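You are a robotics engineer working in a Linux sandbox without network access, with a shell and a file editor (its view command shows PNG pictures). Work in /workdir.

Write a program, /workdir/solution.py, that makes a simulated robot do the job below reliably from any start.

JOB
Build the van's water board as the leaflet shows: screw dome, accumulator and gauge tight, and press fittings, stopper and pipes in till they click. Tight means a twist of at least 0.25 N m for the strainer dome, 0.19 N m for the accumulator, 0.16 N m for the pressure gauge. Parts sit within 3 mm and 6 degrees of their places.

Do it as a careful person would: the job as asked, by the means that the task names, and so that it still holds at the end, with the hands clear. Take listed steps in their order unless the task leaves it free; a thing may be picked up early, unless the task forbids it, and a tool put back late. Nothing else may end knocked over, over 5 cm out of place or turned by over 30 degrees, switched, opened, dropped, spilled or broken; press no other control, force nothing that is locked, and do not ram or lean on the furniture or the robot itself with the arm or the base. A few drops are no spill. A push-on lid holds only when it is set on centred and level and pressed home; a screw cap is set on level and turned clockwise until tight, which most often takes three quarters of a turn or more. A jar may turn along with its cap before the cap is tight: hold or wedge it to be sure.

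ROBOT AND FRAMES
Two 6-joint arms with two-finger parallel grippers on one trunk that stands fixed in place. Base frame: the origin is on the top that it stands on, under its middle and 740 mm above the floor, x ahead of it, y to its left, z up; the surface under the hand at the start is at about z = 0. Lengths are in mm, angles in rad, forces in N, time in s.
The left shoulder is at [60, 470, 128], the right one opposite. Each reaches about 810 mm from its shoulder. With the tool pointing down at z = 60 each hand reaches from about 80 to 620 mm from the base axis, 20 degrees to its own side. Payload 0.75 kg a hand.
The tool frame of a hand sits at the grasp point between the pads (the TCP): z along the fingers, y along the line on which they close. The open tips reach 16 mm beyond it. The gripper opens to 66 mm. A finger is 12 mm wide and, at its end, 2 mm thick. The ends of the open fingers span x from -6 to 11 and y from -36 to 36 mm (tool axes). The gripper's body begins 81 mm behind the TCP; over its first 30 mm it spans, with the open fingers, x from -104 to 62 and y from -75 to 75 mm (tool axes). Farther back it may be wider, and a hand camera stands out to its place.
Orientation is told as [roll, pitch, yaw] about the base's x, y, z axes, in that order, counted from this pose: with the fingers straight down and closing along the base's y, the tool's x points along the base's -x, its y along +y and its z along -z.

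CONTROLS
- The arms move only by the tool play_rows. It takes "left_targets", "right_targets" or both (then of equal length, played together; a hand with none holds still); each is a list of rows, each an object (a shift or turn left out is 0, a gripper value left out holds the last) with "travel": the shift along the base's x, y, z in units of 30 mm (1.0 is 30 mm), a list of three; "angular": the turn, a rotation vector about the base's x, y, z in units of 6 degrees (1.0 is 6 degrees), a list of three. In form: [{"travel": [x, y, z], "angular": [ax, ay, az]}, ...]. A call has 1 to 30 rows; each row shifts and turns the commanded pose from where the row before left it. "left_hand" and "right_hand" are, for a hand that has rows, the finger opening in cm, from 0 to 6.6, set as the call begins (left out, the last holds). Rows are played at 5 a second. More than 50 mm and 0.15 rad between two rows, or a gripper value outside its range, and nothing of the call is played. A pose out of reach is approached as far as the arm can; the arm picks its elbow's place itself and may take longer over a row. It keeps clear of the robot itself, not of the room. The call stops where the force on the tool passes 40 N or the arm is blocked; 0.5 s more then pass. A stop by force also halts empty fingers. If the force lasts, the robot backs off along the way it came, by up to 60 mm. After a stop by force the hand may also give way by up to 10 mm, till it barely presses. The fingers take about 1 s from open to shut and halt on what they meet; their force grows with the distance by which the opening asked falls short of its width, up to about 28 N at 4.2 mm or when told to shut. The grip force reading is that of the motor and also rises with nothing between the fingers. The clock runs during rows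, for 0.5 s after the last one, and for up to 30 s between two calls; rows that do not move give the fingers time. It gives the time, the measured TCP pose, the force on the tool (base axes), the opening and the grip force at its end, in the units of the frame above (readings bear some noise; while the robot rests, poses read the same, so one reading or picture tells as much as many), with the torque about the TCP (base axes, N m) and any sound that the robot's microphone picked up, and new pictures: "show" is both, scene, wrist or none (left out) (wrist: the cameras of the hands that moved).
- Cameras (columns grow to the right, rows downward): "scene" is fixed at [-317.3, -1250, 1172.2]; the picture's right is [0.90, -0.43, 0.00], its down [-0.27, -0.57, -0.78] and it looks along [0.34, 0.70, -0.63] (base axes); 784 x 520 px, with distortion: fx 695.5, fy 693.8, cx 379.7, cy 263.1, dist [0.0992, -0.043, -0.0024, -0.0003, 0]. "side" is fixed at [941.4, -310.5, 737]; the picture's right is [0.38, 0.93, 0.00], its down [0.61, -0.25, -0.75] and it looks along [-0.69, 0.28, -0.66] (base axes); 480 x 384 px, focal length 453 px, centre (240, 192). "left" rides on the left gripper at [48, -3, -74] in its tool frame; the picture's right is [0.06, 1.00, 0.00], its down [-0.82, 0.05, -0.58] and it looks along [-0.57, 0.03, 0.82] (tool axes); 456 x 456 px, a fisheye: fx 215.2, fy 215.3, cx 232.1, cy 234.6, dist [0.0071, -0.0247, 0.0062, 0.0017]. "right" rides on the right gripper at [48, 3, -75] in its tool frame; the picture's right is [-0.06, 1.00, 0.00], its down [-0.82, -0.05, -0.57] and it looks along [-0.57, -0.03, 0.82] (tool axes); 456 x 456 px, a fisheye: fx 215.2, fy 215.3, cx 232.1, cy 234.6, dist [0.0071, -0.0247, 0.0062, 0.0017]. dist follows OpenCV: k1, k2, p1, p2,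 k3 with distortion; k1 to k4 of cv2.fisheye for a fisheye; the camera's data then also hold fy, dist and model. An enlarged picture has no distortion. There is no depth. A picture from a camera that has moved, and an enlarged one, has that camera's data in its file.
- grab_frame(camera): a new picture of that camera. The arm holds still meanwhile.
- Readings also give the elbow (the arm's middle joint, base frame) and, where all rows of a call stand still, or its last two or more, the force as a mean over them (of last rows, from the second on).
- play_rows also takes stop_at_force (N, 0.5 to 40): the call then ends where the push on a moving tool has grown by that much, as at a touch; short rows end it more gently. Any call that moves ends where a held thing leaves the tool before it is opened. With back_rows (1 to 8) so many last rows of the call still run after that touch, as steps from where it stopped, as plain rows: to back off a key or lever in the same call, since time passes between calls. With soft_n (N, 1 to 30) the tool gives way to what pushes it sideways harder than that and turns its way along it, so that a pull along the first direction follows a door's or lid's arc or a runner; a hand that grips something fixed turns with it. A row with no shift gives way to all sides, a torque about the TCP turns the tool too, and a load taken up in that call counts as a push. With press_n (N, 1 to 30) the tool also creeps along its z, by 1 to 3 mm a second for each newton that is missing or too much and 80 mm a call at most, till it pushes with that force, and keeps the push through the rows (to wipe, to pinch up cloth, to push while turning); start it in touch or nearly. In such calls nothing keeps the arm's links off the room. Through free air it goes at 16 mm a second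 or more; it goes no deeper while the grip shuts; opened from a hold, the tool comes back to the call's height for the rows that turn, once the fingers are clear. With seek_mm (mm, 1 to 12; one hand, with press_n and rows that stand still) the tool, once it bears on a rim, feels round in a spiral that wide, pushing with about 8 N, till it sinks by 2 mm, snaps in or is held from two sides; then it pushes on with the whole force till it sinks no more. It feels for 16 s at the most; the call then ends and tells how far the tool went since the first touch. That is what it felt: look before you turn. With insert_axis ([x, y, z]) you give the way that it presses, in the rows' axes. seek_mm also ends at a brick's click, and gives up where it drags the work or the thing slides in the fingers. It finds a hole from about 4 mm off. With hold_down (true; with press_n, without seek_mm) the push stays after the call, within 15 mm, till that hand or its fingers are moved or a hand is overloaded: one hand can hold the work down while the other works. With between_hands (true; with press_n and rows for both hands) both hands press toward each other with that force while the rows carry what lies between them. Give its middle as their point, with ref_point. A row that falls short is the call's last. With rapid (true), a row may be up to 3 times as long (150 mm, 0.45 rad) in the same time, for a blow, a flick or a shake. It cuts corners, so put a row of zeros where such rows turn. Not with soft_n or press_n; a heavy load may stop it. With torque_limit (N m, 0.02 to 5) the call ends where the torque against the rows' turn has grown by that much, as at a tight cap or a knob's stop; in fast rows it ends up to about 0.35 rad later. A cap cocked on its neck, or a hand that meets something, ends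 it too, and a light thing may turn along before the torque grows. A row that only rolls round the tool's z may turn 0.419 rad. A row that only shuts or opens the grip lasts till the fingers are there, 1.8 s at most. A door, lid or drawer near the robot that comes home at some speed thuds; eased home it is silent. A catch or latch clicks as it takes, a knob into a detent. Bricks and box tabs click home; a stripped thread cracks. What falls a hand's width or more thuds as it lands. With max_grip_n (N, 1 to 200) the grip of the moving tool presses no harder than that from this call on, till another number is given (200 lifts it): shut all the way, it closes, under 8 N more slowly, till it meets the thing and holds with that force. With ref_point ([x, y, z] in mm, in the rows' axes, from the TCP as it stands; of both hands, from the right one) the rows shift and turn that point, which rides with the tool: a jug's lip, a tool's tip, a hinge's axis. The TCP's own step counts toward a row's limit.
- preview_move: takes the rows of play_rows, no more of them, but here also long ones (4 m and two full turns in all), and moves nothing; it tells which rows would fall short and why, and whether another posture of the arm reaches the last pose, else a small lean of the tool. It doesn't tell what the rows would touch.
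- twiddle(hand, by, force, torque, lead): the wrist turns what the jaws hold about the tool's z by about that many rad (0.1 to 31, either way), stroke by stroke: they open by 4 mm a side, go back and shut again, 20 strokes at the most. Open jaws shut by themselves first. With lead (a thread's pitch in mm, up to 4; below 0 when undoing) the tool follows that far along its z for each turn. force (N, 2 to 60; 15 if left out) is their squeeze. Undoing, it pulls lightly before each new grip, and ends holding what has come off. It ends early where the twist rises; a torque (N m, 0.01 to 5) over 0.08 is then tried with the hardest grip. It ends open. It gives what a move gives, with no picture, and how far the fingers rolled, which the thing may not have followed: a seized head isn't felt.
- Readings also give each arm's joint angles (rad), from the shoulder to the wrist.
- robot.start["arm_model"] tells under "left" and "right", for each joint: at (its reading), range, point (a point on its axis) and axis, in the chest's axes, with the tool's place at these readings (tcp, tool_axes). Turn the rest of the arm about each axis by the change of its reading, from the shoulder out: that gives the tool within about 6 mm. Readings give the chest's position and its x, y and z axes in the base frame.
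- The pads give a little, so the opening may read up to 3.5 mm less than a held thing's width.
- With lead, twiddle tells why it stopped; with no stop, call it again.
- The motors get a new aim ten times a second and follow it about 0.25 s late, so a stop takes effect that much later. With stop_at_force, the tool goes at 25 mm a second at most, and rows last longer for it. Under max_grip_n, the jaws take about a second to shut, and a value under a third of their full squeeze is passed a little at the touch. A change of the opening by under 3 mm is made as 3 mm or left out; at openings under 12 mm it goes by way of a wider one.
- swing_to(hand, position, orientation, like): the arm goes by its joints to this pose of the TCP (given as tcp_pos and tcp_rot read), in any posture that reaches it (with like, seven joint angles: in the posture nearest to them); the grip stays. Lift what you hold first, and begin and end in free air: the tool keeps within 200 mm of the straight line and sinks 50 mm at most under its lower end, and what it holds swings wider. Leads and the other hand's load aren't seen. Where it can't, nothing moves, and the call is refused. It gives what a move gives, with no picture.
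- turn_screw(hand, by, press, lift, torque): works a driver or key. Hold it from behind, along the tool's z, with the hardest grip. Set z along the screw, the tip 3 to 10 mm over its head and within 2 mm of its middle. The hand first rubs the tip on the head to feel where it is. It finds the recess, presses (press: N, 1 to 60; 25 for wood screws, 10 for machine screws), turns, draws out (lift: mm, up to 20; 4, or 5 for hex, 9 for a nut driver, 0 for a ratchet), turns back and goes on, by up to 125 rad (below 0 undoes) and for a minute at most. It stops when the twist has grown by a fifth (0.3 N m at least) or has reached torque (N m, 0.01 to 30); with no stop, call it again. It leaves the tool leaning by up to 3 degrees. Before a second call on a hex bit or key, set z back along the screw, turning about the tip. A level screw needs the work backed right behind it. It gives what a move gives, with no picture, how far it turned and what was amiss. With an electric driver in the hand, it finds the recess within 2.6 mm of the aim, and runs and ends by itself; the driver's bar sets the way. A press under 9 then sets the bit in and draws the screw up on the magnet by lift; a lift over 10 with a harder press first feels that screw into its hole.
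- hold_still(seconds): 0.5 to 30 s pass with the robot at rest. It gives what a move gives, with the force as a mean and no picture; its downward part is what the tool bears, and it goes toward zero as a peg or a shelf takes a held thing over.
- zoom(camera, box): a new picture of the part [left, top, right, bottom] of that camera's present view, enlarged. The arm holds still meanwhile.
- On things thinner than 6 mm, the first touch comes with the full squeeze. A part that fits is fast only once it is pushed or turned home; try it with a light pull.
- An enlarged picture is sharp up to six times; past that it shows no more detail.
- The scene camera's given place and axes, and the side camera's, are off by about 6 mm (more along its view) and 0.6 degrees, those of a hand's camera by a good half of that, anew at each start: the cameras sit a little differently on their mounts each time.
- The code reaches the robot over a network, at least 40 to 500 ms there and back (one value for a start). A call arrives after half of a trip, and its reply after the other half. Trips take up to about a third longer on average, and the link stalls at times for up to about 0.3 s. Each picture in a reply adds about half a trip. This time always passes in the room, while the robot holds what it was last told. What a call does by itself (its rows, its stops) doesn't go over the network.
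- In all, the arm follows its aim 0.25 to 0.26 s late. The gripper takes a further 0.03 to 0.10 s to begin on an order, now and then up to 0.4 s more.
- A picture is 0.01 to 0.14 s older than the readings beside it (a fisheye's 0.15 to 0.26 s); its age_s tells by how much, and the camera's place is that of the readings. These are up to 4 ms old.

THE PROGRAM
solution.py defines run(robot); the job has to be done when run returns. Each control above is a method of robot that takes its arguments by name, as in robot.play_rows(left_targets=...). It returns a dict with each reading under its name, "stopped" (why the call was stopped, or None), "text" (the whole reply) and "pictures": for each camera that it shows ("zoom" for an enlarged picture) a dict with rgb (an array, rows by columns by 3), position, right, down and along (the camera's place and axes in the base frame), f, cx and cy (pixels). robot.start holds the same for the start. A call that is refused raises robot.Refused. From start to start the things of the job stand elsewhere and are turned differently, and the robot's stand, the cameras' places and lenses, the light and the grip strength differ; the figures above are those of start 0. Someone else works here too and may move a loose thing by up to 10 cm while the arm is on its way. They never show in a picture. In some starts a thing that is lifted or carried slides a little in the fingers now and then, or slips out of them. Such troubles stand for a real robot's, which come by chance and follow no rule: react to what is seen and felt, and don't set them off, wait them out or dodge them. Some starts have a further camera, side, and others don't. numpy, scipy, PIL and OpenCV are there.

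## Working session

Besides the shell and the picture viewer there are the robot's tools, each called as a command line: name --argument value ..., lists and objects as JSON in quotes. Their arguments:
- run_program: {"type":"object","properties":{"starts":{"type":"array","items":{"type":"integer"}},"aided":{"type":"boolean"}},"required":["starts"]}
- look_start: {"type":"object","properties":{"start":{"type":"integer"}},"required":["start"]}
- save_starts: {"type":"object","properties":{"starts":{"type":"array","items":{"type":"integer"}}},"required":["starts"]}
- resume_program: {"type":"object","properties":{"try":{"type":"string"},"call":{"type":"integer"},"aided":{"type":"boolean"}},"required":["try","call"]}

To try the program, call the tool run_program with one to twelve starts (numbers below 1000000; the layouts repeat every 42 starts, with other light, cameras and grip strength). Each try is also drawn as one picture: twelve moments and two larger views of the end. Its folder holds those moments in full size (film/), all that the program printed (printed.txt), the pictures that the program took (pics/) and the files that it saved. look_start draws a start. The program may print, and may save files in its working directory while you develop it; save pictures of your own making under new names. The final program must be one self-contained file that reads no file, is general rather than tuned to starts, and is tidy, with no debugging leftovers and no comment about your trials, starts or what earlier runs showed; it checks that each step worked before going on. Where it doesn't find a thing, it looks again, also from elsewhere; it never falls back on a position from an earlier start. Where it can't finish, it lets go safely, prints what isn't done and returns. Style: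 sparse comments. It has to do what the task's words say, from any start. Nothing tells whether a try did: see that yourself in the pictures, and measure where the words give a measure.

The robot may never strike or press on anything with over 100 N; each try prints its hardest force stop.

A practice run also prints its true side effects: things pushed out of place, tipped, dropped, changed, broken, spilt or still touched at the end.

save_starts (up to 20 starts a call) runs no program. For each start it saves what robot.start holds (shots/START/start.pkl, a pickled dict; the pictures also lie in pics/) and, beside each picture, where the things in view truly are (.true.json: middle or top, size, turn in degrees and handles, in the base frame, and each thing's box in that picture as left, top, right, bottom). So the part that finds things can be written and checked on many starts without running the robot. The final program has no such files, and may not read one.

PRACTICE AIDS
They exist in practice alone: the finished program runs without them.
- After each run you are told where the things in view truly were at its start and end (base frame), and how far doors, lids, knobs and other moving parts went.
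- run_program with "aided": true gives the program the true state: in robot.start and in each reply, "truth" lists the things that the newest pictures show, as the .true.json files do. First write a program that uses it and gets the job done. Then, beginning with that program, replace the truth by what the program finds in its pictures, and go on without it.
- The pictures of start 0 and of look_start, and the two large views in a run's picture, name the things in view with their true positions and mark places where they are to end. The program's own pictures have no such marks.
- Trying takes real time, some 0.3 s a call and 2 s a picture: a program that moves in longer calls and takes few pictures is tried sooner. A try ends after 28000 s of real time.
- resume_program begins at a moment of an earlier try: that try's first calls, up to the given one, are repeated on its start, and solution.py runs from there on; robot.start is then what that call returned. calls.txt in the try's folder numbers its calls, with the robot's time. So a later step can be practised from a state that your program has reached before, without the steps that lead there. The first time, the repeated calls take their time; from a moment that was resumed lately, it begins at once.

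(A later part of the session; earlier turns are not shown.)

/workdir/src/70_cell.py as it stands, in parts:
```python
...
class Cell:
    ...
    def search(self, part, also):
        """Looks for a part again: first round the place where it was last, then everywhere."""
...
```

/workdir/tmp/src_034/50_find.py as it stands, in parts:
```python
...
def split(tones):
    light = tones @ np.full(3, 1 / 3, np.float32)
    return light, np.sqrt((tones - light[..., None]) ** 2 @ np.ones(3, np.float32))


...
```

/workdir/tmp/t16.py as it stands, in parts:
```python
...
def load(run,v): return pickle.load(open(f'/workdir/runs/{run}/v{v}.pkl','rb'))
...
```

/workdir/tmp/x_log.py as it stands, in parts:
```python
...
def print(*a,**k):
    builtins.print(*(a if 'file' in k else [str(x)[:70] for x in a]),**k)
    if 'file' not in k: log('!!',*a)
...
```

```bash
cd /workdir && cat src/70_cell.py src/10_base.py src/40_world.py
```

```text
# ---------------------------------------------------------------- the work cell

LEAFLET = Hull([(x, y, z) for x, z in ((0, 0), (135, 266), (140, 266), (193, 0)) for y in (-210, 210)], WHITE, blur=1.0)
LEAFLET.coat = [values[LEAFLET.skin(14)[1][:, 0] < -0.5] for values in LEAFLET.skin(14)]
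ANY_LEAFLET = Hull([(x, y, z) for x, z in ((480, 0), (615, 266), (735, 266), (735, 0)) for y in (-400, 400)], WHITE)
# Places (x, distance from the middle, z), tilts and rolls of a hand that looks over its half of the bench.
SURVEY = [(340, 90, 210, 0.25, 0.9), (190, 130, 200, 0, -0.5), (230, 300, 190, -0.25, 0.7),
          (490, 250, 230, 0.2, -1.2), (470, 440, 210, 0, 1.5), (290, 430, 190, -0.1, 0)]


class Fit(NamedTuple):
    merit: float
    share: float
    support: float
    T: np.ndarray


class Cell:
    """What is known about the bench, and the moves and looks that keep to it."""

    def __init__(self, robot):
        self.robot = robot
        self.state = dict(robot.start, sounds=[])
        self.arms = [Arm(robot, name, self.state) for name in ("left", "right")]
        self.parts = {part.name: part for part in kit()}
        self.leaflet = None

    def other(self, arm):
        return self.arms[arm is self.arms[0]]

    def fixtures(self):
        mast = np.mean([arm.errors[9:12] for arm in self.arms], 0) * [1, 1, 0]
        return ([FOOT.placed(at(arm.shoulder * [1, 1, 0])) for arm in self.arms]
                + [MAST.placed(at(mast)), POLE.placed(at(mast + Z * 60, (-0.35, 0, 1)))])

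    def known(self, but=()):
        return [part for part in self.parts.values() if part.T is not None and part not in but]

    def scene(self, but=()):
        return SCENERY + self.fixtures() + self.known(but) + ([self.leaflet] if self.leaflet else [])

    def obstacles(self, but=()):
        return GROUND + [WALL, self.leaflet or ANY_LEAFLET] + self.fixtures() + self.known(but)

    def look(self, arm, picture=None):
        """A picture from the arm's camera, placed by the board's edges; it also improves the arm's model."""
        view = View(picture or self.robot.grab_frame(camera=arm.name)["pictures"][arm.name])
        (expected,), (J,) = arm.camera(arm.q[None])
        doubt = J @ arm.doubt @ J.T + np.diag((2 * MODEL_NOISE) ** 2)
        view.T = expected
        view.hide(arm.hand_solids() + arm.link_solids() + self.other(arm).solids())
        scene = self.scene()
        unsure = np.trace(doubt[:3, :3]) + 250 ** 2 * np.trace(doubt[3:, 3:]) > 5 ** 2
        for widen in (1, 2, 1) if unsure else (0, 16):
            view.T = expected
            if widen:
                align_camera(view, scene, doubt * widen)
            view.balance(scene)
            view.share, information = locate_camera(view, LANDMARKS, scene, inv(doubt * max(widen, 4)),
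                                                    (10, 6, 3, 2) if widen else (5, 2))
            if view.share > 0.55 and (widen or norm(view.eye - expected[:3, 3]) < 3.5):
                arm.calibrate(view.T, information)
                break
        view.T = arm.camera(arm.q[None])[0][0]
        if arm.held:
            arm.held.T = arm.T @ arm.hold
        return view

    def evidence(self, views, but=()):
        veils = self.fixtures() + self.known(but) + ([self.leaflet] if self.leaflet else [])
        return [Evidence(view, SCENERY, veils) for view in views]

    def find_leaflet(self, views):
        def from_numbers(v):
            return pose(spin(2, v[..., 2]), v * [1, 1, 0])

        evidence = self.evidence(views)
        leaflet = LEAFLET.placed(from_numbers(climb(lambda v: weigh(LEAFLET, from_numbers(v), evidence)[0],
                                                    [505, 0, 0], np.diag([20, 90, 0.04]) ** 2, 8, 56)))
        if refine(leaflet, views, self.scene(), looseness(leaflet, [9, 9, 1], [0.002, 0.002, 0.04]), (8, 4, 3)) > 0.2:
            self.leaflet = leaflet

    def find(self, part, views, also):
        """Looks for the part anywhere on the bench and at the further poses. Tells whether it was found."""
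        evidence = self.evidence(views, but=[part])
        poses = np.reshape([*also, *(T for place in likely_places(part, evidence, 5 if part.key == YELLOW else 3)
                                     for T in search_near(part, place, evidence, 0.2 * part.reach))], (-1, 4, 4))
        alike = [other for other in self.parts.values() if other.kind == part.kind]
        rough = weigh(part, poses, evidence)[0]
        fits = []
        for k in np.argsort(-rough)[:6]:
            if rough[k] > 0.5 * rough.max() or k < len(also):
                best = sorted(evidence, key=lambda e: -e.weigh(part, poses[k][None])[1, 0])[:5]
                fit = self.fit(part, poses[k], best, looseness(part.placed(poses[k]), 4, 0.15), (4, 2, 2))
                if max(alike, key=lambda other: weigh(other, fit.T[None], best)[0, 0]) is part:
                    fits.append(fit)
        return self.accept(part, fits)

    def fit(self, part, T, evidence, spread, searches=(10, 5, 2, 2)):
        guess = part.placed(T)
        share = refine(guess, [e.view for e in evidence], self.scene(but=[part]), spread * part.opacity ** 2, searches)
        support, area = weigh(part, guess.T[None], evidence)[:, 0]
        sunk = max(dropped(part, guess.T)[2, 3] - guess.T[2, 3] - 2, 0) * (guess.centre[2] < 45)
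        return Fit(support / np.sqrt(area + 1) * share ** 2 / (1 + min(sunk, 6) / 3), share,
                   support / (area + 50) / part.opacity ** 1.5, guess.T)

    @staticmethod
    def accept(part, fits, faint=False):
        least_share, least_support = (0.3, -0.8) if faint else (0.4, 0.5)
        best = max(fits, key=lambda fit: fit.merit, default=None)
        part.seen = bool(best and best.share > least_share and best.support > least_support)
        if part.seen:
            part.T = settled(part, best.T) if part.opacity < 1 else best.T
        return part.seen

    def track(self, part, views, shift=2.0, turn=0.05, also=()):
        """Tells whether the part is about where it was, or at one of the other poses, and sharpens its pose."""
        evidence, spread = self.evidence(views, but=[part]), looseness(part, shift, turn)
        return self.accept(part, [self.fit(part, T, evidence, spread) for T in (part.T, *also)], part.opacity < 1)

    def measure(self, arm, views):
        """Finds how the held part sits in the fingers, in which it may have slid or swung."""
        def slid(v):
            return arm.T @ nudged(np.eye(4), v @ np.eye(6)[[0, 2, 4]]) @ arm.hold

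        part = arm.held
        evidence = self.evidence(views, but=[part])
        to_world = np.kron(np.eye(2), arm.T[:3, :3])
        spread = to_world @ looseness(part.placed(arm.hold), [2, 0.7, 2], [0.015, 0.06, 0.015], np.zeros(3)) @ to_world.T
        best = self.fit(part, part.T, evidence, spread)
        if best.share < 0.5:
            slide = climb(lambda v: weigh(part, slid(v), evidence)[0], np.zeros(3), np.diag([5, 5, 0.25]) ** 2, 6, 70)
            far = self.fit(part, slid(slide), evidence, spread)
            if far.share > 0.62 and far.merit > 2 * max(best.merit, 0):
                best = far
        if best.share < 0.25 * part.opacity ** 2:
            raise Trouble("it does not show in the hand")
        if best.share > 0.35 and best.support > 0.3:
            part.T, arm.hold = best.T, inv(arm.T) @ best.T

    def survey(self):
        """Looks over the whole bench and finds the loose parts."""
        views = []
        for arm in self.arms:
            self.park(self.other(arm))
            for x, y, z, tilt, roll in SURVEY[::-arm.sign]:
                place = np.array([x, -arm.sign * y, z]) + RANDOM.uniform(-20, 20, 3) * [1, 1, 0] * bool(self.leaflet)
                with contextlib.suppress(Trouble):
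                    self.travel(arm, arm.solve(aim(place, arm.heading(place), tilt, -arm.sign * roll))[0])
                    views.append(self.look(arm))
        if not self.leaflet:
            self.find_leaflet(views)
        last_seen = {part: [part.T] * part.seen for part in self.parts.values() if not part.done}
        for part in last_seen:
            part.T, part.seen = None, False
        for part in [*last_seen] * 3:
            if not part.seen:
                self.find(part, views, last_seen[part])

    def inspect(self, arm, place, distance, views, but=()):
        """Adds to the views a picture of the place, if it can take one from a new side."""
        heading, dip, away = grid(compass(16), (0.5, 0.7, 0.9, 1.1, 1.3), distance + np.array([0, 40, 90])).T
        sight = spin(2, heading) @ spin(1, dip) @ X
        eyes = place - sight * away[:, None]
        tools = aim(eyes, heading, np.pi / 2 - dip - 0.25)
        q, slack = arm.solve(shifted(tools, -tools[:, :3, :3] @ arm.mount[:3, 3]))
        cost = away / 100 + sum(2 * (sight @ unit(place - view.eye)) ** 2 for view in views) + norm(q - arm.q) / 10
        usable = (slack > 0.05) & (eyes[:, 2] > 0.85 * distance)
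        screens = self.other(arm).solids() + self.obstacles(but)
        for k in np.flatnonzero(usable)[np.argsort(cost[usable])]:
            depth = cast(screens, eyes[k], unit(place + grid((-10, 10), (-10, 10), (0, 20)) - eyes[k]))[0]
            if (depth > away[k] - 25).mean() > 0.7 and arm.room(q[k:k + 1], screens + self.known(), 25)[0] > 22:
                with contextlib.suppress(Trouble):
                    self.travel(arm, q[k])
                    return views + [self.look(arm)]
        return views

    def search(self, part, also):
        """Looks for a part again: first round the place where it was last, then everywhere."""
        if part.T is not None:
            place, views = np.r_[part.centre[:2], 25], []
            arm = min(self.arms, key=lambda arm: norm(arm.shoulder - place))
            self.park(self.other(arm))
            arm.grip(OPEN)
            for distance in (260, 260, 230):
                views = self.inspect(arm, place, distance, views, but=[part])
            if views and self.find(part, views, also):
                return
        self.survey()
        if not part.seen:
            raise Trouble("it is not to be seen")

    def route(self, arm, goal):
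        """Joint stations that lead the arm to the goal clear of everything, or None."""
        obstacles = self.obstacles(but=[arm.held]) + self.other(arm).solids()
        start = arm.q
        ends = arm.room(np.array([start, goal]), obstacles, 25)

        def free(stations):
            stations = [start, *stations]
            way = np.concatenate([np.linspace(a, b, int(norm((b - a) * [30, 30, 25, 12, 12, 7])) + 2)
                                  for a, b in zip(stations, stations[1:])])
            tools = arm.tool(way)
            places, wrists = tools[:, :3, 3], backed(tools, HAND)[:, :3, 3]
            outreach = norm((wrists - arm.shoulder)[:, :2])
            if outreach.min() < min(110, outreach[0], outreach[-1]) - 15:
                return False
            need = np.minimum(20, np.min([end - 1 + 0.15 * norm(places - p) for end, p in zip(ends, places[[0, -1]])], 0))
            return all((arm.room(way[k::4], obstacles, 21) >= need[k::4]).all()
                       for k in range(min(4, len(way))))

        def raised(q, by):
            return q + by * np.array([0, -1, 0, 0, 0, 0])

        plans = [[goal]] + [[raised(start, a), raised(goal, b), goal]
                            for a, b in sorted(itertools.product((0, 0.15, 0.3, 0.5), repeat=2), key=sum)[1:]]
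        for spread in np.linspace(0.1, 0.7, 80):
            shares = np.sort(RANDOM.uniform(-0.2, 1.2, (2, 6)).clip(0, 1), axis=0)
            detour = start + shares * (goal - start) + RANDOM.normal(0, spread, (2, 6)) * [0.5, 0.5, 0.5, 1, 1, 0]
            plans.append([*np.clip(raised(detour, spread), JOINT_LOW, JOINT_HIGH), goal])
        return next(filter(free, plans), None)

    def travel(self, arm, goal, tries=3):
        stations = self.route(arm, np.clip(goal, JOINT_LOW, JOINT_HIGH))
        if stations is None:
            raise Trouble(f"no clear way for the {arm.name} arm")
        try:
            arm.follow(stations, step=28 if arm.held else 38)
        except FellShort:
            if tries == 1:
                raise
            self.travel(arm, goal, tries - 1)

    def park(self, arm):
        home = np.array([-0.1, -0.25, 1.5, 0, 1.7, arm.q[5]])
        if np.abs(arm.q - home).max() > 0.25:
            self.travel(arm, home)


"""Builds the van's water board. Lengths in mm, angles in rad; the world frame is that of the kit board."""
import contextlib
import copy
import itertools
import re
from typing import NamedTuple

import cv2
import numpy as np
from scipy.sparse.csgraph import dijkstra
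from scipy.spatial import ConvexHull
from scipy.spatial.transform import Rotation

# ---------------------------------------------------------------- geometry

X, Y, Z = np.eye(3)


def unit(v):
    v = np.asarray(v, float)
    return v / (np.linalg.norm(v, axis=-1, keepdims=True) + 1e-12)


def norm(v):
    return np.linalg.norm(v, axis=-1)


def angle(a, b):
    return np.arccos(np.clip(np.sum(unit(a) * unit(b), -1), -1, 1))


def rot(v):
    v = np.array(v, float)
    return Rotation.from_rotvec(v.reshape(-1, 3)).as_matrix().reshape(v.shape + (3,))


def rotvec(R):
    return Rotation.from_matrix(R.reshape(-1, 3, 3)).as_rotvec().reshape(R.shape[:-1])


def grid(*axes):
    return np.stack(np.meshgrid(*axes, indexing="ij"), -1).reshape(-1, len(axes)).astype(float)


def compass(n):
    return np.arange(n) * 2 * np.pi / n


def spin(axis, a):
    """Rotation matrices about one coordinate axis (0, 1 or 2)."""
    a = np.asarray(a, float)
    i, j = (axis + 1) % 3, (axis + 2) % 3
    R = np.zeros(a.shape + (3, 3))
    R[..., axis, axis] = 1
    R[..., i, i] = R[..., j, j] = np.cos(a)
    R[..., j, i] = np.sin(a)
    R[..., i, j] = -np.sin(a)
    return R


def between(a, b):
    """The shortest rotation that takes direction a to direction b."""
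    axis = np.cross(a, b)
    if norm(axis) < 1e-9:
        axis = np.cross(a, X if abs(unit(a)[0]) < 0.9 else Y)
    return rot(unit(axis) * angle(a, b))


def pose(R, p):
    R, p = np.asarray(R, float), np.asarray(p, float)
    T = np.zeros(np.broadcast_shapes(R.shape[:-2], p.shape[:-1]) + (4, 4))
    T[..., :3, :3], T[..., :3, 3], T[..., 3, 3] = R, p, 1
    return T


def at(p, axis=Z):
    return pose(between(Z, np.asarray(axis, float)), p)


def shifted(T, d):
    return pose(T[..., :3, :3], T[..., :3, 3] + d)


def nudged(T, d):
    """T shifted by d[:3] and turned about its own origin by the rotation vector d[3:]."""
    return pose(rot(d[..., 3:]) @ T[..., :3, :3], T[..., :3, 3] + d[..., :3])


def gap(A, B):
    """The nudge that takes pose B to pose A."""
    turn = A[..., :3, :3] @ np.swapaxes(B[..., :3, :3], -1, -2)
    return np.concatenate([A[..., :3, 3] - B[..., :3, 3], rotvec(turn)], -1)


def inv(T):
    return np.linalg.inv(T)


def apply(T, P):
    return np.asarray(P, float) @ np.swapaxes(T[..., :3, :3], -1, -2) + (
        T[:3, 3] if T.ndim == 2 else T[..., None, :3, 3])


# ---------------------------------------------------------------- the kit

BENCH, MAT, WOOD, GREY = (165, 163, 162), (105, 120, 140), (205, 158, 110), (150, 149, 150)
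WHITE, BLACK, DARK, STEM, MESH = (236, 231, 225), (66, 65, 65), (33, 33, 34), (129, 130, 134), (165, 165, 167)
BLUE, GREEN, RED, ORANGE, YELLOW = (66, 97, 173), (68, 135, 86), (200, 61, 61), (220, 123, 70), (238, 208, 80)
BRASS, DULL_BRASS, LABEL, GLASS = (205, 160, 62), (135, 101, 43), (88, 116, 187), (186, 202, 212)

MAT_TOP, RACK_TOP, PLATE_TOP, PORT_TOP = 9.0, 29.0, 27.0, 55.0
COLOURS = {"blue": BLUE, "green": GREEN, "red": RED}
PORTS = {"blue": (294, 108), "green": (294, 36), "red": (294, -36), "spare": (294, -108)}
STRAINER, TANK_BOSS, GAUGE_BOSS = (382, 108), (382, 0), (382, -105)


def drilled(xs, ys, zs, colour, holes, depth, wall):
    """A box and the linings of the chamfered holes in its top."""
    linings = [Lathe([(r + 1, 0), (r, -1, colour), (r, -depth, wall), (0, -depth, lit(wall, 0))], at([x, y, zs[1]]))
               for x, y, r in holes]
    return [Box(xs, ys, zs, colour, holes=[(x, y, r + 1) for x, y, r in holes])], linings


def boss(place, outer, inner):
    return Lathe([(outer, PLATE_TOP), (outer, PORT_TOP, (250, 175, 40)), (inner + 1, PORT_TOP, BRASS),
                  (inner, PORT_TOP - 1, BRASS), (inner, PORT_TOP - 14, (160, 95, 15)),
                  (0, PORT_TOP - 14, (110, 70, 10))], at([*place, 0]), blur=0.3)


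TABLE = Box((-75, 725), (-600, 600), (-200, 0), BENCH)
BOARD = Box((190, 470), (-430, 430), (0, MAT_TOP - 0.02), (160, 125, 95))
DRILLED, LININGS = (sum(column, []) for column in zip(
    drilled((387, 433), (225, 380), (MAT_TOP, RACK_TOP), WHITE, [(410, 250, 10.7), (410, 355, 7.1)], 19, STEM),
    drilled((250, 280), (-413, -197), (MAT_TOP, RACK_TOP), WHITE, [(265, -215 - 60 * k, 6.5) for k in range(4)], 19,
            STEM),
    drilled((365, 395), (-390, -210), (MAT_TOP, RACK_TOP), WHITE, [(380, -230 - 70 * k, 6.5) for k in range(3)], 19,
            STEM),
    drilled((278, 310), (-135, 135), (PLATE_TOP, PORT_TOP), GREY, [(*p, 6.3) for p in PORTS.values()], 16, BLACK)))
PAINT = [Box((190, 470), (-430, 430), (MAT_TOP - 0.02, MAT_TOP), MAT, blur=0.3)] + [
    Box((267.3, 271.8), (y - 21.2, y + 21.2), (PLATE_TOP, PLATE_TOP + 0.02), COLOURS.get(name, BLACK), blur=0.2)
    for name, (_, y) in PORTS.items()]
MANIFOLD = [
    Box((250.8, 429.3), (-159.7, 159.7), (MAT_TOP, PLATE_TOP), WOOD, blur=0.8),
    boss(TANK_BOSS, 17.9, 10.4),
    boss(GAUGE_BOSS, 12.9, 6.9),
    Lathe([(27.9, PLATE_TOP), (27.9, 48.8, BLACK), (20.2, 48.8, BLACK), (20.2, 61, BLACK),
           (15.5, 61, (75, 73, 73)), (15.5, 51, DARK), (0, 51, BLACK)], at([*STRAINER, 0]), blur=0.2),
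    Lathe([(0, -138), (6, -138, WHITE), (6, 160, WHITE), (0, 160, WHITE)], at([382, 0, 38.2], Y), blur=0.5),
    Lathe([(6, 305), (6, 370, WHITE)], at([0, -150, 38.2], X), blur=0.5)]
RAILS = [Box((x - 2.9, x + 2.9), (220, 280), (MAT_TOP, 17), WHITE, blur=0.5) for x in (309, 341)]
STOPS = [Box(340 + sx * np.array(xs), sy * np.array(ys), (MAT_TOP, 19), BLACK)
         for sx in (1, -1) for sy in (1, -1) for xs, ys in (((91, 99), (137, 169)), ((67, 99), (161, 169)))]
WALL = Box((735, 900), (-900, 900), (0, 450), BENCH)

GROUND = [TABLE, BOARD] + DRILLED + MANIFOLD + RAILS + STOPS
SCENERY = GROUND + LININGS + PAINT
LANDMARKS = DRILLED + LININGS + PAINT + MANIFOLD + RAILS


class Part(Lathe):
    """A part of the kit, with its origin at the end that goes in. Its pose T is None until it is found.
    rests: the tilts at which it can lie; key: a colour that shows on it in any of them."""

    def __init__(self, name, profile, key, rests):
        super().__init__(profile)
        self.name, self.key, self.rests = name, key, np.radians(rests)
        self.kind = name.split()[-1]
        self.seen = self.fast = self.done = False
        self.key_heights = {0.8 * min(self.radius, self.length), self.radius, min(self.length, 60), min(self.length, 79)}
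        skin = self.skin(self.reach / 6)
        outer = self.distance(skin[0] + skin[1] * 100) > 95
        self.coat = [values[outer] for values in skin]
        self.shell = self.skin(self.reach / 7, rims=True)[0]


class Dome(Part):
    """A clear part whose frosted ceiling shows through its walls."""
    opacity = 0.5
    ceiling = Lathe([(0, 46), (22, 46, GLASS), (22, 47, GLASS), (0, 47, GLASS)])

    def cover(self, normals):
        return self.opacity + 0.35 * normals[:, 2:] ** 6

    def cast(self, eye, rays):
        depth, normal, paint = super().cast(eye, rays)
        paint = paint * (1 - 0.18 * normal[:, 2:] ** 2)
        inner = self.ceiling.cast(eye, rays)
        hit = np.isfinite(inner[0])
        depth[hit], normal[hit], paint[hit] = (values[hit] for values in inner)
        return depth, normal, paint


def painted(*runs):
    """A profile from runs of a colour followed by the points that bear it."""
    return [(r, z, colour) for colour, *points in runs for r, z in points]


def fitting(name):
    return Part(f"{name} fitting", painted(
        (STEM, (0, 0), (4.8, 0), (6, 1.2), (6, 18)),
        (COLOURS[name], (11.9, 18), (11.9, 31.5), (10.8, 36.8), (11.9, 42), (11.9, 56), (9.4, 56)),
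        (STEM, (9.4, 60), (7.3, 60), (6.3, 59)), (DARK, (6.3, 42), (0, 42))), COLOURS[name], (90, 90, 90, 0, 180))


def pipe(name):
    return Part(f"{name} pipe", painted(
        (COLOURS[name], (0, 0), (4.8, 0), (5.9, 1.2), (5.9, 68)),
        (YELLOW, (7.5, 68), (7.5, 79), (6.5, 80), (0, 80))), YELLOW, (0, 0, 0, 90, 90, 160))


def kit():
    """The parts, the plainest to see first."""
    return [
        Part("accumulator", painted(
            (DULL_BRASS, (0, 0), (8.6, 0), (9.7, 1), (9.7, 12.4), (14.2, 12.4), (14.2, 20.5)),
            (WHITE, (19.7, 20.5), (24.1, 23), (28, 29.4), (28, 53.2)), (LABEL, (28, 82.8)),
            (WHITE, (28, 99.2), (25, 110), (16.1, 117), (4, 119.7)), (BLACK, (4, 129), (0, 129))), LABEL, (0, 92, 92, 103)),
        Part("seal", painted((ORANGE, (21.8, 0), (27, 0), (27, 4), (21.8, 4), (21.8, 0))), ORANGE, (0, 0, 45, 85)),
        Part("screen", painted(
            (YELLOW, (0, 0), (14, 0), (15, 1), (15, 6), (14.3, 6)), (MESH, (14.3, 38)),
            (YELLOW, (15, 38), (15, 43), (14, 44), (0, 44))), YELLOW, (0, 90)),
        *map(fitting, COLOURS), *map(pipe, COLOURS),
        Part("gauge", painted(
            (DULL_BRASS, (0, 0), (5.2, 0), (6.2, 1), (6.2, 12), (9.8, 12), (9.8, 24.2)),
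            (BLACK, (19.5, 24.2), (21, 25.7), (21, 44.5), (18.8, 46)), (WHITE, (0, 46))), BLACK, (0, 58, 90, 180)),
        Part("stopper", painted((BLACK, (0, 0), (4.7, 0), (5.9, 1.2), (5.9, 18), (11, 18), (11, 34.8), (9.8, 36), (0, 36))),
             BLACK, (90, 90, 180, 0)),
        Dome("dome", painted((GLASS, (0, 47), (22, 47), (22, 0), (26, 0), (26, 46), (22, 50), (0, 50))),
             GLASS, (0, 0, 17, 17, 78, 90, 180))]
```

```bash
cd /workdir && ls runs/035_start1031/pics | head -10; ls runs/035_start1031/pics | wc -l; ls runs/035_start1031/film; f=$(ls runs/035_start1031/pics/*.json | sed -n 100p); cat $f; wc -l runs/035_start1031/calls.txt; cat tmp/x_log.py | head -80
```

```text
000_left.json
000_left.png
000_right.json
000_right.png
000_scene.json
000_scene.png
000_side.json
000_side.png
004_left.json
004_left.png
272
00_0s.png
01_42s.png
02_127s.png
03_186s.png
04_297s.png
05_425s.png
06_657s.png
07_907s.png
08_1122s.png
09_1311s.png
10_1621s.png
11_1894s.png
{"position": [188.3, 3.3, 124.4], "right": [-0.282, 0.9585, 0.0398], "down": [0.089, -0.0151, 0.9959], "along": [0.9553, 0.2845, -0.081], "f": 215.2, "cx": 232.1, "cy": 234.6, "fy": 215.3, "dist": [0.0071, -0.0247, 0.0062, 0.0017], "model": "fisheye", "age_s": 0.199}1004 runs/035_start1031/calls.txt


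import pickle,time,os,re,traceback,builtins
def print(*a,**k):
    builtins.print(*(a if 'file' in k else [str(x)[:70] for x in a]),**k)
    if 'file' not in k: log('!!',*a)
from PIL import Image
np.set_printoptions(linewidth=200,suppress=True,precision=2)
START=int(re.search(r'start(\d+)',os.getcwd()).group(1))
DBG=open('dbg.txt','w')
def fmt(x):
    if isinstance(x,np.ndarray): return '['+' '.join(fmt(v) for v in x)+']'
    if isinstance(x,(float,np.floating)): return ('%.2f'%x).replace('0.','.') if abs(x)<.995 else '%.1f'%x
    return str(x)
def log(*a): print(*[fmt(x) for x in a if not(isinstance(x,str) and not x)],file=DBG,flush=True)
class Spy:
    def __init__(s,r): s.r=r; s.start=r.start; s.Refused=r.Refused; s.n=0; s.last=r.start
    def __getattr__(s,k):
        def f(**a): s.n+=1; s.last=getattr(s.r,k)(**a); return s.last
        return f
_init=Cell.__init__
def init(self,robot): _init(self,Spy(robot)); CELL[:]=[self]
Cell.__init__=init; CELL=[]
_play=Arm.play
def play(self,nudges,width=None,**k):
    try: _play(self,nudges,width,**k)
    finally:
        s=self.state; T=self.T
        extra=[l[:260] for l in s['text'].split('\n') if not re.match(r'(t:|left_|right_|chest|left joints|right joints|stops so|stopped:)',l)]
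        log(f"  #{self.robot.n} t{s['t']:.0f} {self.name[0]}{len(nudges)}",*(('tip',self.held.T[:3,3],self.held.axis[:2]) if self.held else (T[:3,3],np.degrees(angle(T[:3,2],-Z)))),'F',np.int32(self.read('wrist_force').round()),*(('w',self.width,float(self.read('grasp_force'))) if width is not None or self.held else ()),*extra,self.q if extra and 'reach' in extra[0] else '')
Arm.play=play
_look=Cell.look; NV=[0]
def pack(v):
    v=copy.copy(v); v.rgb=cv2.imencode('.png',np.uint8(np.round(v.rgb*255/v.white)))[1]; v.usable=cv2.imencode('.png',np.uint8(v.usable))[1]; return dict(v.__dict__)
def look(self,arm,picture=None):
    e=arm.camera(arm.q[None])[0][0]; v=_look(self,arm,picture); NV[0]+=1; v.n=NV[0]
    log(f'  look{NV[0]} {arm.name[0]}',v.share,gap(v.T,e)[:3])
    pickle.dump(dict(view=pack(v),parts={n:p.T for n,p in self.parts.items()},done=[n for n,p in self.parts.items() if p.done],tool=arm.T,width=arm.width,arm=arm.name,held=[(a.held and a.held.name,a.hold) for a in self.arms],leaflet=self.leaflet and self.leaflet.T,errors=[a.errors for a in self.arms],cal=[(a.doubt,a.sightings,a.mount) for a in self.arms],state={k:x for k,x in self.state.items() if k not in('pictures','truth','arm_model')},truth=self.robot.last.get('truth')),open(f'v{NV[0]}.pkl','wb'))
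    return v
Cell.look=look
NS=[0]
def snap(c,P,tag,size=130):
    for cam in ('side','scene'):
        if cam not in c.robot.start['pictures']: continue
        v=View(c.robot.start['pictures'][cam]); Q=np.asarray(P,float)-Y*np.mean([a.errors[10] for a in c.arms]); u,w=v.project(Q); h=size/2*v.focal[0]/norm(Q-v.eye)
        try: r=c.robot.zoom(camera=cam,box=[int(u-h*1.25),int(w-h),int(u+h*1.25),int(w+h)])
        except c.robot.Refused as e: continue
        Image.fromarray(r['pictures']['zoom']['rgb']).save(f'z{NS[0]:02d}_{tag}.png'); break
    NS[0]+=1
def wrap(cls,name,before=None,after=None):
    f=getattr(cls,name)
    def g(self,*a,**k):
        x=before(self,*a,**k) if before else None; r=f(self,*a,**k)
        if after: after(self,r,x,*a,**k)
        return r
    setattr(cls,name,g)
for _n in ('pick','set_down','hover','search','push_down','push_home','screw','install','check'):
    if hasattr(Job,_n): wrap(Job,_n,lambda s,p,*a,_n=_n,**k: log(_n.upper(),p.name,*((a[0].arm.name,'tilt',np.degrees(angle(a[0].tool[:3,2],-Z)),'at',apply(inv(a[0].T),a[0].tool[:3,3])[2],'open',a[0].opening,a[0].T[:3,3],a[0].T[:3,2]) if a and isinstance(a[0],Hold) else ())))
FITS=[]
wrap(Job,'fit',None,lambda s,r,*a:FITS.append(r))
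wrap(Job,'measure',lambda s,a,v,*x:FITS.clear() or a.hold,lambda s,r,h,a,v,*x:log(' hold',[w.n for w in v],*[np.array(f[:3]) for f in FITS],gap(a.hold,h)*[1,1,1,57,57,57]))
Job.accept=lambda s,*a:Cell.accept(*a)
wrap(Job,'accept',lambda s,p,f,*x:p.T,lambda s,r,T,p,f,*x:log(' seen' if r else ' UNSEEN',p.name,*((p.centre,p.axis) if r else ()),*(('moved',p.centre-apply(T,p.middle)) if r and T is not None else ()),*[np.array(x[:3]) for x in sorted(f,key=lambda x:-x.merit)[:2]]))
wrap(Arm,'twist',None,lambda s,r,x,*a,**k:log('  twist',*a,'M',s.torque))
def yaws(s): return [(t['name'][:9],t['yaw']) for t in s.robot.grab_frame(camera=s.name).get('truth',[]) if norm(np.array(t['centre'][:2])-s.T[:2,3]+[0,s.errors[10]])<30 and re.search('r dome|accu|gauge',t['name'])]
_wu=Arm.wind_up
def wind_up(s,m):
    if 'truth' not in s.robot.start: return _wu(s,m)
    log('WIND',m,yaws(s),np.degrees(s.q[5])); r=_wu(s,m); log('WIND',r,yaws(s),np.degrees(s.q[5]))
    if r:
        for _ in range(4): s.twist(.005)
        log('WIND+',yaws(s),np.degrees(s.q[5]))
    return r
Arm.wind_up=wind_up
class Abort(BaseException): pass
NT=[0]; T0=time.time()
def _after(s,r,x,p):
    log('END',p.name,p.done,'real',int(time.time()-T0),'cpu',int(time.process_time()))
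wrap(Job,'install',None,_after)
def _lg(s):
```

```bash
cd /workdir && python3 - <<'E'
import json,glob,re
d='runs/035_start1031'
calls=[l.split() for l in open(d+'/calls.txt')]
g=[(int(c[0]),float(c[1])) for c in calls if c[3]=='grab_frame']
print(len(g))
fs=sorted(glob.glob(d+'/pics/*.json'))
for f in fs:
    n=int(re.search(r'(\d+)_\w+\.json',f).group(1))
    if n==0: continue
    j=json.load(open(f))
    if n-1<len(g) and 1050<g[n-1][1]<1750: print(f.split('/')[-1],g[n-1],j['position'],[round(x,2) for x in j['along']])
E
```

```text
132
066_left.json (715, 1364.1) [361.3, 75.8, 205.3] [0.06, 0.43, -0.9]
067_right.json (717, 1366.1) [439.6, -58.5, 161.1] [-0.34, 0.93, -0.16]
072_left.json (742, 1406.8) [382.9, 133.7, 175.3] [0.02, -0.55, -0.83]
087_left.json (807, 1532.6) [383.0, 134.2, 176.9] [0.01, -0.55, -0.84]
089_right.json (815, 1543.1) [196.2, 29.7, 152.8] [0.91, 0.4, -0.12]
093_left.json (842, 1601.9) [244.7, 116.4, 159.2] [-0.54, -0.04, -0.84]
100_left.json (871, 1654.2) [336.2, 79.7, 187.5] [0.59, 0.08, -0.81]
103_right.json (886, 1679.6) [459.6, -101.7, 180.0] [-0.35, 0.92, -0.16]
105_left.json (890, 1687.4) [337.8, 82.9, 167.9] [0.59, 0.07, -0.81]
106_right.json (891, 1687.8) [459.8, -101.4, 180.1] [-0.35, 0.92, -0.16]
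```

```bash
cd /workdir && grep -n "^[A-Z!]" runs/036_start1031/dbg.txt | cut -c1-170
```

```text
41:INSTALL seal
42:PICK seal left tilt 11.4 at 13.8 open 23.2 [324.9 249.9 17.3] [-.02 .02 1.0]
53:HOVER seal left tilt 10.0 at 13.8 open 23.2 [382.0 108.0 65.0] [.00 .00 1.0]
67:CHECK seal
71:PUSH_DOWN seal
88:CHECK seal
93:PUSH_DOWN seal
111:CHECK seal
116:END seal True real 243 cpu 41
117:INSTALL screen
118:PICK screen left tilt .87 at 32.0 open 47.5 [197.7 134.2 9.0] [-.01 -.01 1.0]
129:HOVER screen left tilt .00 at 32.0 open 47.5 [382.0 108.0 51.0] [.00 .00 1.0]
149:CHECK screen
153:END screen True real 320 cpu 44
154:INSTALL dome
155:PICK dome left tilt .00 at 30.0 open 66.0 [330.8 362.7 9.0] [.00 .00 1.0]
165:HOVER dome left tilt .00 at 30.0 open 66.0 [382.0 108.0 59.0] [.00 .00 1.0]
179:CHECK dome
183:SCREW dome
276:CHECK dome
281:END dome True real 776 cpu 49
282:INSTALL accumulator
283:PICK accumulator left tilt 9.7 at 68.0 open 66.0 [409.6 249.1 16.6] [.00 .01 1.0]
293:HOVER accumulator left tilt 10.0 at 68.0 open 66.0 [382.0 .00 49.5] [.00 .00 1.0]
312:CHECK accumulator
316:SCREW accumulator
317:!! accumulator: no clear way for the left arm
319:SCREW accumulator
525:CHECK accumulator
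530:END accumulator True real 1540 cpu 55
531:INSTALL gauge
532:PICK gauge left tilt 60.9 at 39.5 open 60.0 [456.5 370.5 9.6] [-.02 .00 1.0]
543:HOVER gauge left tilt 60.0 at 39.5 open 60.0 [382.0 -105.0 48.5] [.00 .00 1.0]
564:CHECK gauge
568:SCREW gauge
820:CHECK gauge
825:END gauge True real 2465 cpu 61
826:INSTALL blue fitting
827:PICK blue fitting right tilt 19.9 at 50.1 open 42.0 [422.3 -286.6 21.7] [.97 -.24 .00]
837:HOVER blue fitting right tilt 70.0 at 50.1 open 42.0 [294.0 108.0 38.5] [.00 .00 1.0]
858:CHECK blue fitting
862:PUSH_HOME blue fitting
881:CHECK blue fitting
886:END blue fitting True real 2610 cpu 65
887:INSTALL green fitting
888:PICK green fitting right tilt .54 at 37.0 open 41.5 [387.9 -482.6 12.3] [.70 .72 -.01]
897:SET_DOWN green fitting right tilt .00 at 37.0 open 41.5 [130.0 -140.0 11.9] [-1.0 .00 .00]
908:PICK green fitting right tilt 40.2 at 52.8 open 42.0 [130.8 -142.9 10.9] [-1.0 -.00 -.00]
918:HOVER green fitting right tilt 50.0 at 52.8 open 42.0 [294.0 36.0 38.5] [.00 .00 1.0]
944:CHECK green fitting
948:END green fitting True real 2725 cpu 70
949:INSTALL red fitting
950:PICK red fitting right tilt 20.1 at 40.1 open 41.5 [289.8 -492.0 12.1] [-.99 -.16 -.00]
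957:!! red fitting: the arm fell short
960:PICK red fitting right tilt 9.7 at 45.4 open 42.0 [290.5 -491.8 11.5] [-.99 -.16 -.00]
969:SET_DOWN red fitting right tilt 10.0 at 45.4 open 42.0 [130.0 -140.0 11.9] [-1.0 .00 .00]
981:PICK red fitting right tilt 40.1 at 52.8 open 42.0 [128.2 -138.6 10.7] [-1.0 -.02 -.00]
990:HOVER red fitting right tilt 50.0 at 52.8 open 42.0 [294.0 -36.0 38.5] [.00 .00 1.0]
1013:CHECK red fitting
1017:END red fitting True real 2862 cpu 75
1018:INSTALL stopper
1019:PICK stopper right tilt 1.2 at 24.0 open 28.6 [319.5 -382.1 19.8] [-.49 .87 .02]
1030:SET_DOWN stopper right tilt .00 at 24.0 open 39.6 [118.0 -140.0 11.0] [-1.0 .00 .00]
1040:PICK stopper right tilt 39.7 at 34.8 open 39.6 [118.4 -141.6 9.2] [-1.0 .00 .01]
1048:HOVER stopper right tilt 50.0 at 34.8 open 39.6 [294.0 -108.0 39.5] [.00 .00 1.0]
1066:CHECK stopper
1070:PUSH_HOME stopper
1091:CHECK stopper
1096:END stopper True real 2991 cpu 82
1097:INSTALL blue pipe
1098:PICK blue pipe right tilt 19.7 at 54.0 open 30.0 [379.6 -300.1 9.3] [.00 .01 1.0]
1108:HOVER blue pipe right tilt 20.0 at 54.0 open 30.0 [294.0 108.0 80.5] [.00 .00 1.0]
1133:CHECK blue pipe
1137:END blue pipe True real 3077 cpu 85
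1138:INSTALL green pipe
1139:PICK green pipe right tilt 9.4 at 54.0 open 30.0 [379.9 -369.6 9.8] [-.01 .01 1.0]
1152:HOVER green pipe right tilt 10.0 at 54.0 open 30.0 [294.0 36.0 80.5] [.00 .00 1.0]
1177:CHECK green pipe
1181:END green pipe True real 3154 cpu 89
1182:INSTALL red pipe
1183:PICK red pipe right tilt .59 at 54.0 open 30.0 [380.2 -230.3 9.5] [-.00 .01 1.0]
1193:HOVER red pipe right tilt .00 at 54.0 open 30.0 [294.0 -36.0 80.5] [.00 .00 1.0]
1217:CHECK red pipe
1221:END red pipe True real 3236 cpu 92
1224:!! The water board is built.
```

```bash
cd /workdir && python3 - <<'E'
import json,glob,re
d='runs/035_start1031'
calls={int(l.split()[0]):float(l.split()[1]) for l in open(d+'/calls.txt')}
fs=sorted(glob.glob(d+'/pics/*.json'),key=lambda f:int(re.search(r'(\d+)_\w+\.json',f).group(1)))
for f in fs:
    n=int(re.search(r'(\d+)_\w+\.json',f).group(1))
    if n<560: continue
    j=json.load(open(f))
    print(f.split('/')[-1],calls.get(n-1),j['position'],[round(x,2) for x in j['along']])
E
sed -n 945,990p runs/036_start1031/dbg.txt | cut -c1-330; sed -n 305,325p runs/036_start1031/dbg.txt | cut -c1-200
```

```text
561_left.json 1068.7 [250.5, -96.0, 107.3] [0.97, -0.21, 0.12]
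562_right.json 1074.4 [380.6, -292.5, 149.5] [0.03, 0.98, -0.17]
566_right.json 1082.1 [342.1, -154.1, 202.0] [0.44, 0.44, -0.78]
753_right.json 1432.5 [341.6, -152.3, 195.7] [0.43, 0.43, -0.79]
755_left.json 1438.7 [213.1, -58.2, 167.3] [0.94, -0.33, -0.13]
759_right.json 1445.2 [464.6, -313.2, 155.8] [0.31, -0.09, -0.95]
768_right.json 1464.1 [191.9, 50.2, 106.4] [0.81, 0.52, 0.25]
770_left.json 1468.6 [290.5, 233.9, 181.4] [0.05, -0.93, -0.36]
772_right.json 1470.6 [195.0, 48.6, 90.4] [0.82, 0.51, 0.24]
773_left.json 1470.8 [290.3, 234.0, 181.0] [0.05, -0.93, -0.36]
780_right.json 1479.6 [156.0, 29.2, 82.6] [0.82, 0.52, 0.23]
781_left.json 1481.3 [289.5, 234.0, 179.6] [0.04, -0.93, -0.36]
786_left.json 1488.2 [266.1, 125.9, 206.2] [0.37, -0.45, -0.81]
798_left.json 1511.0 [266.3, 124.6, 203.5] [0.36, -0.44, -0.82]
800_right.json 1514.9 [150.9, -34.4, 169.1] [0.68, 0.72, -0.12]
803_right.json 1522.2 [375.7, -510.7, 142.3] [0.44, 0.4, -0.81]
810_right.json 1535.7 [129.3, -146.3, 126.2] [-0.56, 0.03, -0.83]
815_right.json 1542.9 [130.6, -151.5, 139.3] [-0.56, 0.03, -0.83]
817_right.json 1544.7 [21.0, -147.8, 139.5] [0.07, 0.06, -1.0]
825_right.json 1563.0 [192.3, 2.7, 140.4] [0.96, 0.28, -0.08]
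827_left.json 1566.2 [291.4, 181.1, 152.7] [0.04, -0.99, -0.16]
829_right.json 1568.6 [188.3, 3.3, 124.4] [0.96, 0.28, -0.08]
830_left.json 1570.5 [291.2, 181.3, 152.2] [0.04, -0.99, -0.16]
842_right.json 1601.7 [154.2, -4.4, 123.8] [0.95, 0.3, -0.06]
843_left.json 1601.9 [290.3, 181.7, 150.2] [0.04, -0.99, -0.16]
846_right.json 1610.8 [157.0, -537.6, 118.2] [0.82, 0.1, -0.56]
853_right.json 1618.2 [216.5, -523.3, 145.1] [0.46, 0.05, -0.89]
859_right.json 1627.8 [41.8, -149.7, 132.5] [0.45, 0.02, -0.89]
864_right.json 1640.0 [230.3, -524.5, 110.1] [0.5, 0.05, -0.86]
871_right.json 1654.0 [212.2, -527.4, 139.5] [0.5, 0.03, -0.86]
873_right.json 1656.0 [218.9, -523.3, 145.8] [0.45, 0.04, -0.89]
882_right.json 1668.7 [54.3, 166.5, 135.7] [0.31, -0.27, -0.91]
888_right.json 1685.2 [61.5, 157.1, 140.5] [0.31, -0.28, -0.91]
892_left.json 1687.8 [59.1, 162.5, 139.9] [0.03, -0.11, -0.99]
900_left.json 1699.5 [201.8, -38.8, 144.4] [0.97, -0.21, -0.08]
903_right.json 1702.2 [358.7, -207.8, 155.1] [-0.35, 0.92, -0.17]
905_left.json 1710.5 [202.3, -37.1, 121.7] [0.97, -0.22, -0.07]
906_right.json 1713.6 [358.4, -207.8, 154.6] [-0.35, 0.92, -0.17]
919_left.json 1734.7 [168.6, -29.9, 124.7] [0.97, -0.23, -0.04]
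920_right.json 1734.9 [357.5, -207.5, 153.0] [-0.36, 0.92, -0.17]
924_right.json 1745.9 [329.7, -421.4, 150.2] [-0.25, 0.52, -0.82]
930_right.json 1760.0 [134.0, -149.7, 128.8] [-0.56, 0.04, -0.83]
935_right.json 1768.1 [137.2, -152.5, 140.5] [-0.57, 0.03, -0.82]
937_right.json 1770.8 [27.1, -152.9, 137.5] [0.06, 0.06, -1.0]
945_right.json 1783.3 [288.5, -220.6, 118.9] [0.02, 0.99, -0.12]
947_left.json 1785.5 [139.4, -67.9, 159.2] [0.93, -0.34, -0.12]
949_right.json 1791.0 [289.5, -221.2, 103.6] [0.02, 0.99, -0.11]
950_left.json 1795.5 [139.3, -68.1, 159.3] [0.93, -0.34, -0.12]
960_right.json 1817.3 [290.3, -254.5, 111.2] [0.01, 0.99, -0.1]
961_left.json 1818.4 [139.0, -68.9, 158.9] [0.93, -0.35, -0.12]
966_right.json 1822.9 [258.7, -157.9, 184.2] [0.35, 0.5, -0.79]
977_right.json 1839.3 [261.2, -161.5, 184.0] [0.35, 0.49, -0.79]
979_left.json 1848.2 [164.0, 0.3, 149.7] [0.74, -0.66, -0.13]
983_right.json 1853.1 [417.6, -394.2, 161.6] [-0.36, 0.71, -0.6]
989_right.json 1866.8 [265.4, 30.7, 223.5] [0.25, 0.8, -0.54]
991_left.json 1868.9 [175.8, 204.2, 194.6] [0.73, -0.67, -0.14]
993_right.json 1870.9 [266.9, 25.8, 202.5] [0.25, 0.82, -0.51]
994_left.json 1872.1 [175.8, 203.8, 195.1] [0.73, -0.67, -0.14]
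1006_right.json None [261.9, 8.4, 217.4] [0.25, 0.83, -0.5]
1007_left.json None [175.5, 202.3, 196.4] [0.73, -0.67, -0.13]
1010_right.json None [411.3, -444.5, 173.7] [-0.34, 0.58, -0.74]
1017_right.json None [257.7, -28.4, 241.6] [0.39, 0.63, -0.67]
1019_left.json None [141.7, 74.7, 195.9] [0.93, -0.34, -0.12]
1022_right.json None [255.6, -26.0, 222.3] [0.39, 0.63, -0.68]
1023_left.json None [141.8, 75.0, 195.1] [0.93, -0.34, -0.12]
1036_right.json None [250.3, -32.9, 238.9] [0.39, 0.63, -0.67]
1037_left.json None [142.5, 75.9, 192.8] [0.93, -0.33, -0.12]
1040_right.json None [389.9, -286.2, 187.3] [-0.14, 0.55, -0.82]
1047_right.json None [334.0, -35.0, 250.4] [-0.53, -0.11, -0.84]
1049_left.json None [97.4, 21.2, 219.0] [0.93, -0.35, -0.11]
1051_right.json None [333.8, -34.9, 232.5] [-0.53, -0.11, -0.84]
1052_left.json None [97.5, 21.4, 218.5] [0.93, -0.35, -0.11]
1062_right.json None [332.1, -40.2, 252.3] [-0.53, -0.12, -0.84]
1063_left.json None [97.5, 21.4, 216.5] [0.93, -0.35, -0.12]
  look83 r .87 [-.19 -.02 -.01]
  look84 l .87 [-.01 -.04 .04]
 seen green fitting [294.1 35.8 66.5] [.01 -.00 1.0] moved [-.76 .24 -.01] [64.8 .83 1.9] [63.5 .82 1.9]
END green fitting True real 2725 cpu 70
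INSTALL red fitting
PICK red fitting right tilt 20.1 at 40.1 open 41.5 [289.8 -492.0 12.1] [-.99 -.16 -.00]
  #697 t1386 l14 [362.6 517.6 331.7] 11.4 F [1 1 -3]
  #698 t1391 r23 [233.4 -502.3 64.7] 20.5 F [4 -1 2]
  look85 r .80 [-1.3 .67 -1.7]
 seen red fitting [260.9 -496.6 11.3] [-.99 -.16 -.00] moved [.74 .10 -.72] [69.1 .91 1.7]
  #700 t1393 r3 [239.0 -498.5 49.3] 20.3 F [-1 -1 4]
  #701 t1395 r6 [247.9 -497.4 31.0] 20.3 F [0 0 4] right hand out of reach, approached as far as the arm can: row 4 (row 4: the arm would meet the robot's body; short by 6.0 mm and 0.0 rad) [-.48 -.53 2.8 .35 .56 -.97]
!! red fitting: the arm fell short
  #702 t1396 r2 [247.3 -496.9 30.2] 20.2 F [0 0 3] w 53.6 .10
  #703 t1398 r6 [232.2 -497.5 71.0] 20.3 F [0 1 -5]
PICK red fitting right tilt 9.7 at 45.4 open 42.0 [290.5 -491.8 11.5] [-.99 -.16 -.00]
  #704 t1400 r2 [231.8 -499.3 71.8] 19.9 F [-3 -1 -4] w 41.8 .00
  #705 t1402 r5 [253.9 -498.4 63.9] 9.6 F [-5 0 -2]
  look86 r .95 [.09 -.42 .43]
 seen red fitting [260.1 -497.1 11.4] [-.99 -.16 .00] moved [-.79 -.45 .06] [82.9 .95 1.8]
  #707 t1404 r3 [251.3 -499.4 52.1] 10.1 F [1 0 3]
  #708 t1406 r6 [245.4 -498.8 21.2] 10.5 F [1 1 3]
  #709 t1408 r5 [245.2 -498.8 20.9] 10.6 F [-1 2 5] w 22.4 33.1
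  #710 t1410 r6 tip [289.9 -492.1 43.5] [-.99 -.16] F [0 1 -5] w 22.4 33.4
SET_DOWN red fitting right tilt 10.0 at 45.4 open 42.0 [130.0 -140.0 11.9] [-1.0 .00 .00]
  #711 t1415 r22 tip [128.4 -138.4 44.6] [-1.0 .00] F [-1 -5 -1] w 22.4 33.2
  look87 r .16 [.00 .00 .00]
 hold [87] [44.9 .78 1.1] [.14 .10 .45 .06 .01 -.21]
  #713 t1418 r4 tip [133.0 -140.6 16.5] [-1.0 -.01] F [0 1 3] w 22.4 33.5
  #714 t1419 r2 tip [129.7 -141.5 14.7] [-1.0 .00] F [1 2 2] w 22.4 32.7
  #715 t1420 r2 tip [130.0 -140.8 15.3] [-1.0 .00] F [0 0 -4] w 22.4 33.0
  #716 t1421 r2 tip [129.2 -139.5 11.3] [-1.0 -.01] F [1 -1 2] w 22.4 33.6
  #717 t1422 r2 [84.8 -139.7 20.8] 10.5 F [1 2 2] w 42.2 .10
  #718 t1424 r6 [92.7 -139.6 64.0] 10.7 F [0 -1 -4]
  look88 r .98 [.67 .46 .45]
 seen red fitting [98.2 -139.3 10.7] [-1.0 -.02 -.00] moved [-1.0 .43 -.70] [87.2 .96 1.8]
PICK red fitting right tilt 40.1 at 52.8 open 42.0 [128.2 -138.6 10.7] [-1.0 -.02 -.00]
  #720 t1431 r28 [44.4 -138.9 54.7] 39.8 F [1 -2 2]
  look89 r .90 [-.01 .87 .67]
 seen red fitting [98.4 -138.4 10.6] [-1.0 -.02 -.01] moved [.15 .82 -.06] [74.9 .93 1.8]
  #722 t1433 r3 [54.3 -140.0 41.1] 40.5 F [-2 1 3]
  #723 t1435 r6 [76.0 -139.9 14.4] 40.7 F [-1 2 2]
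  #724 t1436 r2 [75.1 -138.7 16.5] 40.6 F [0 -2 -5]
  #725 t1438 r5 [75.5 -137.9 17.1] 40.6 F [0 -2 0] w 22.4 33.1
  #726 t1440 r6 tip [128.7 -137.6 42.5] [-1.0 -.02] F [0 -2 -4] w 22.4 32.8
HOVER red fitting right tilt 50.0 at 52.8 open 42.0 [294.0 -36.0 38.5] [.00 .00 1.0]
  #227 t496 l2 tip [382.9 .05 63.2] [-.00 .00] F [-9 15 -7] w 54.7 33.3
  #228 t499 l8 tip [382.2 -.11 49.1] [.00 .00] F [0 1 -4] w 54.7 33.2
  #229 t500 l2 tip [382.1 .08 49.2] [.00 .00] F [6 -8 -1] w 54.7 33.2
  press 0
  #230 t502 l5 tip [382.2 -.04 49.2] [.00 .00] F [2 -3 -1] w 54.7 32.8
  #231 t503 l2 [382.6 -1.0 119.5] 11.1 F [7 -13 2] w 65.7 .00
  #232 t505 l6 [381.1 7.2 165.6] 11.7 F [-1 1 -5]
CHECK accumulator
  look50 l .88 [-.11 .10 .02]
  look51 r .86 [-.01 -.06 .01]
 seen accumulator [381.8 .24 114.1] [-.01 -.00 1.0] moved [-.41 .23 .39] [26.0 .50 1.1] [25.8 .51 1.0]
SCREW accumulator
!! accumulator: no clear way for the left arm
  #235 t509 l6 [378.4 14.6 212.1] 12.1 F [-8 12 -6]
SCREW accumulator
  #236 t513 l17 [364.6 518.9 330.4] 11.3 F [6 -1 5]
  #237 t516 r11 [369.6 -19.6 208.0] 14.6 F [-6 -9 -6]
  look52 r .95 [.26 -.31 -.00]
  #239 t518 r2 [371.4 -17.5 209.7] 14.1 F [-7 -10 -4]
  #240 t519 r2 [368.9 -16.1 206.4] 14.3 F [7 11 3]
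  #241 t520 r2 [370.7 -17.8 208.9] 14.3 F [-6 -10 -5]
```

```bash
cd /workdir && python3 - <<'E'
from PIL import Image
d='runs/035_start1031/pics/'
fs=['846_right','853_right','859_right','864_right','871_right','882_right']
W=Image.new('RGB',(456*3,456*2))
for k,f in enumerate(fs): W.paste(Image.open(d+f+'.png'),(456*(k%3),456*(k//3)))
W.save('tmp/stop50.png')
E
sed -n 800,850p runs/035_start1031/calls.txt | tr '\n' ';'
```

```text
800 1516.8 s play_rows;801 1522.0 s play_rows;802 1522.2 s grab_frame;803 1524.7 s play_rows;804 1525.9 s play_rows;805 1527.6 s play_rows;806 1532.4 s play_rows;807 1532.6 s grab_frame;808 1534.5 s play_rows;809 1535.7 s play_rows;810 1536.8 s play_rows;811 1538.1 s play_rows;812 1540.0 s play_rows;813 1540.2 s grab_frame;814 1542.9 s play_rows;815 1543.1 s grab_frame;816 1544.7 s play_rows;817 1546.6 s play_rows;818 1547.7 s play_rows;819 1548.8 s play_rows;820 1550.9 s play_rows;821 1552.8 s play_rows;822 1559.7 s play_rows;823 1562.8 s play_rows;824 1563.0 s grab_frame;825 1565.0 s play_rows;826 1566.2 s play_rows;827 1567.3 s play_rows;828 1568.6 s play_rows;829 1570.5 s play_rows;830 1570.7 s grab_frame;831 1577.4 s play_rows;832 1578.9 s play_rows;833 1583.8 s play_rows;834 1584.0 s grab_frame;835 1585.6 s play_rows;836 1587.5 s play_rows;837 1589.7 s play_rows;838 1591.6 s play_rows;839 1598.4 s play_rows;840 1600.1 s play_rows;841 1601.7 s play_rows;842 1601.9 s grab_frame;843 1609.0 s play_rows;844 1610.5 s play_rows;845 1610.8 s grab_frame;846 1612.6 s play_rows;847 1612.8 s grab_frame;848 1613.2 s grab_frame;849 1614.9 s play_rows;850 1616.0 s play_rows;
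```

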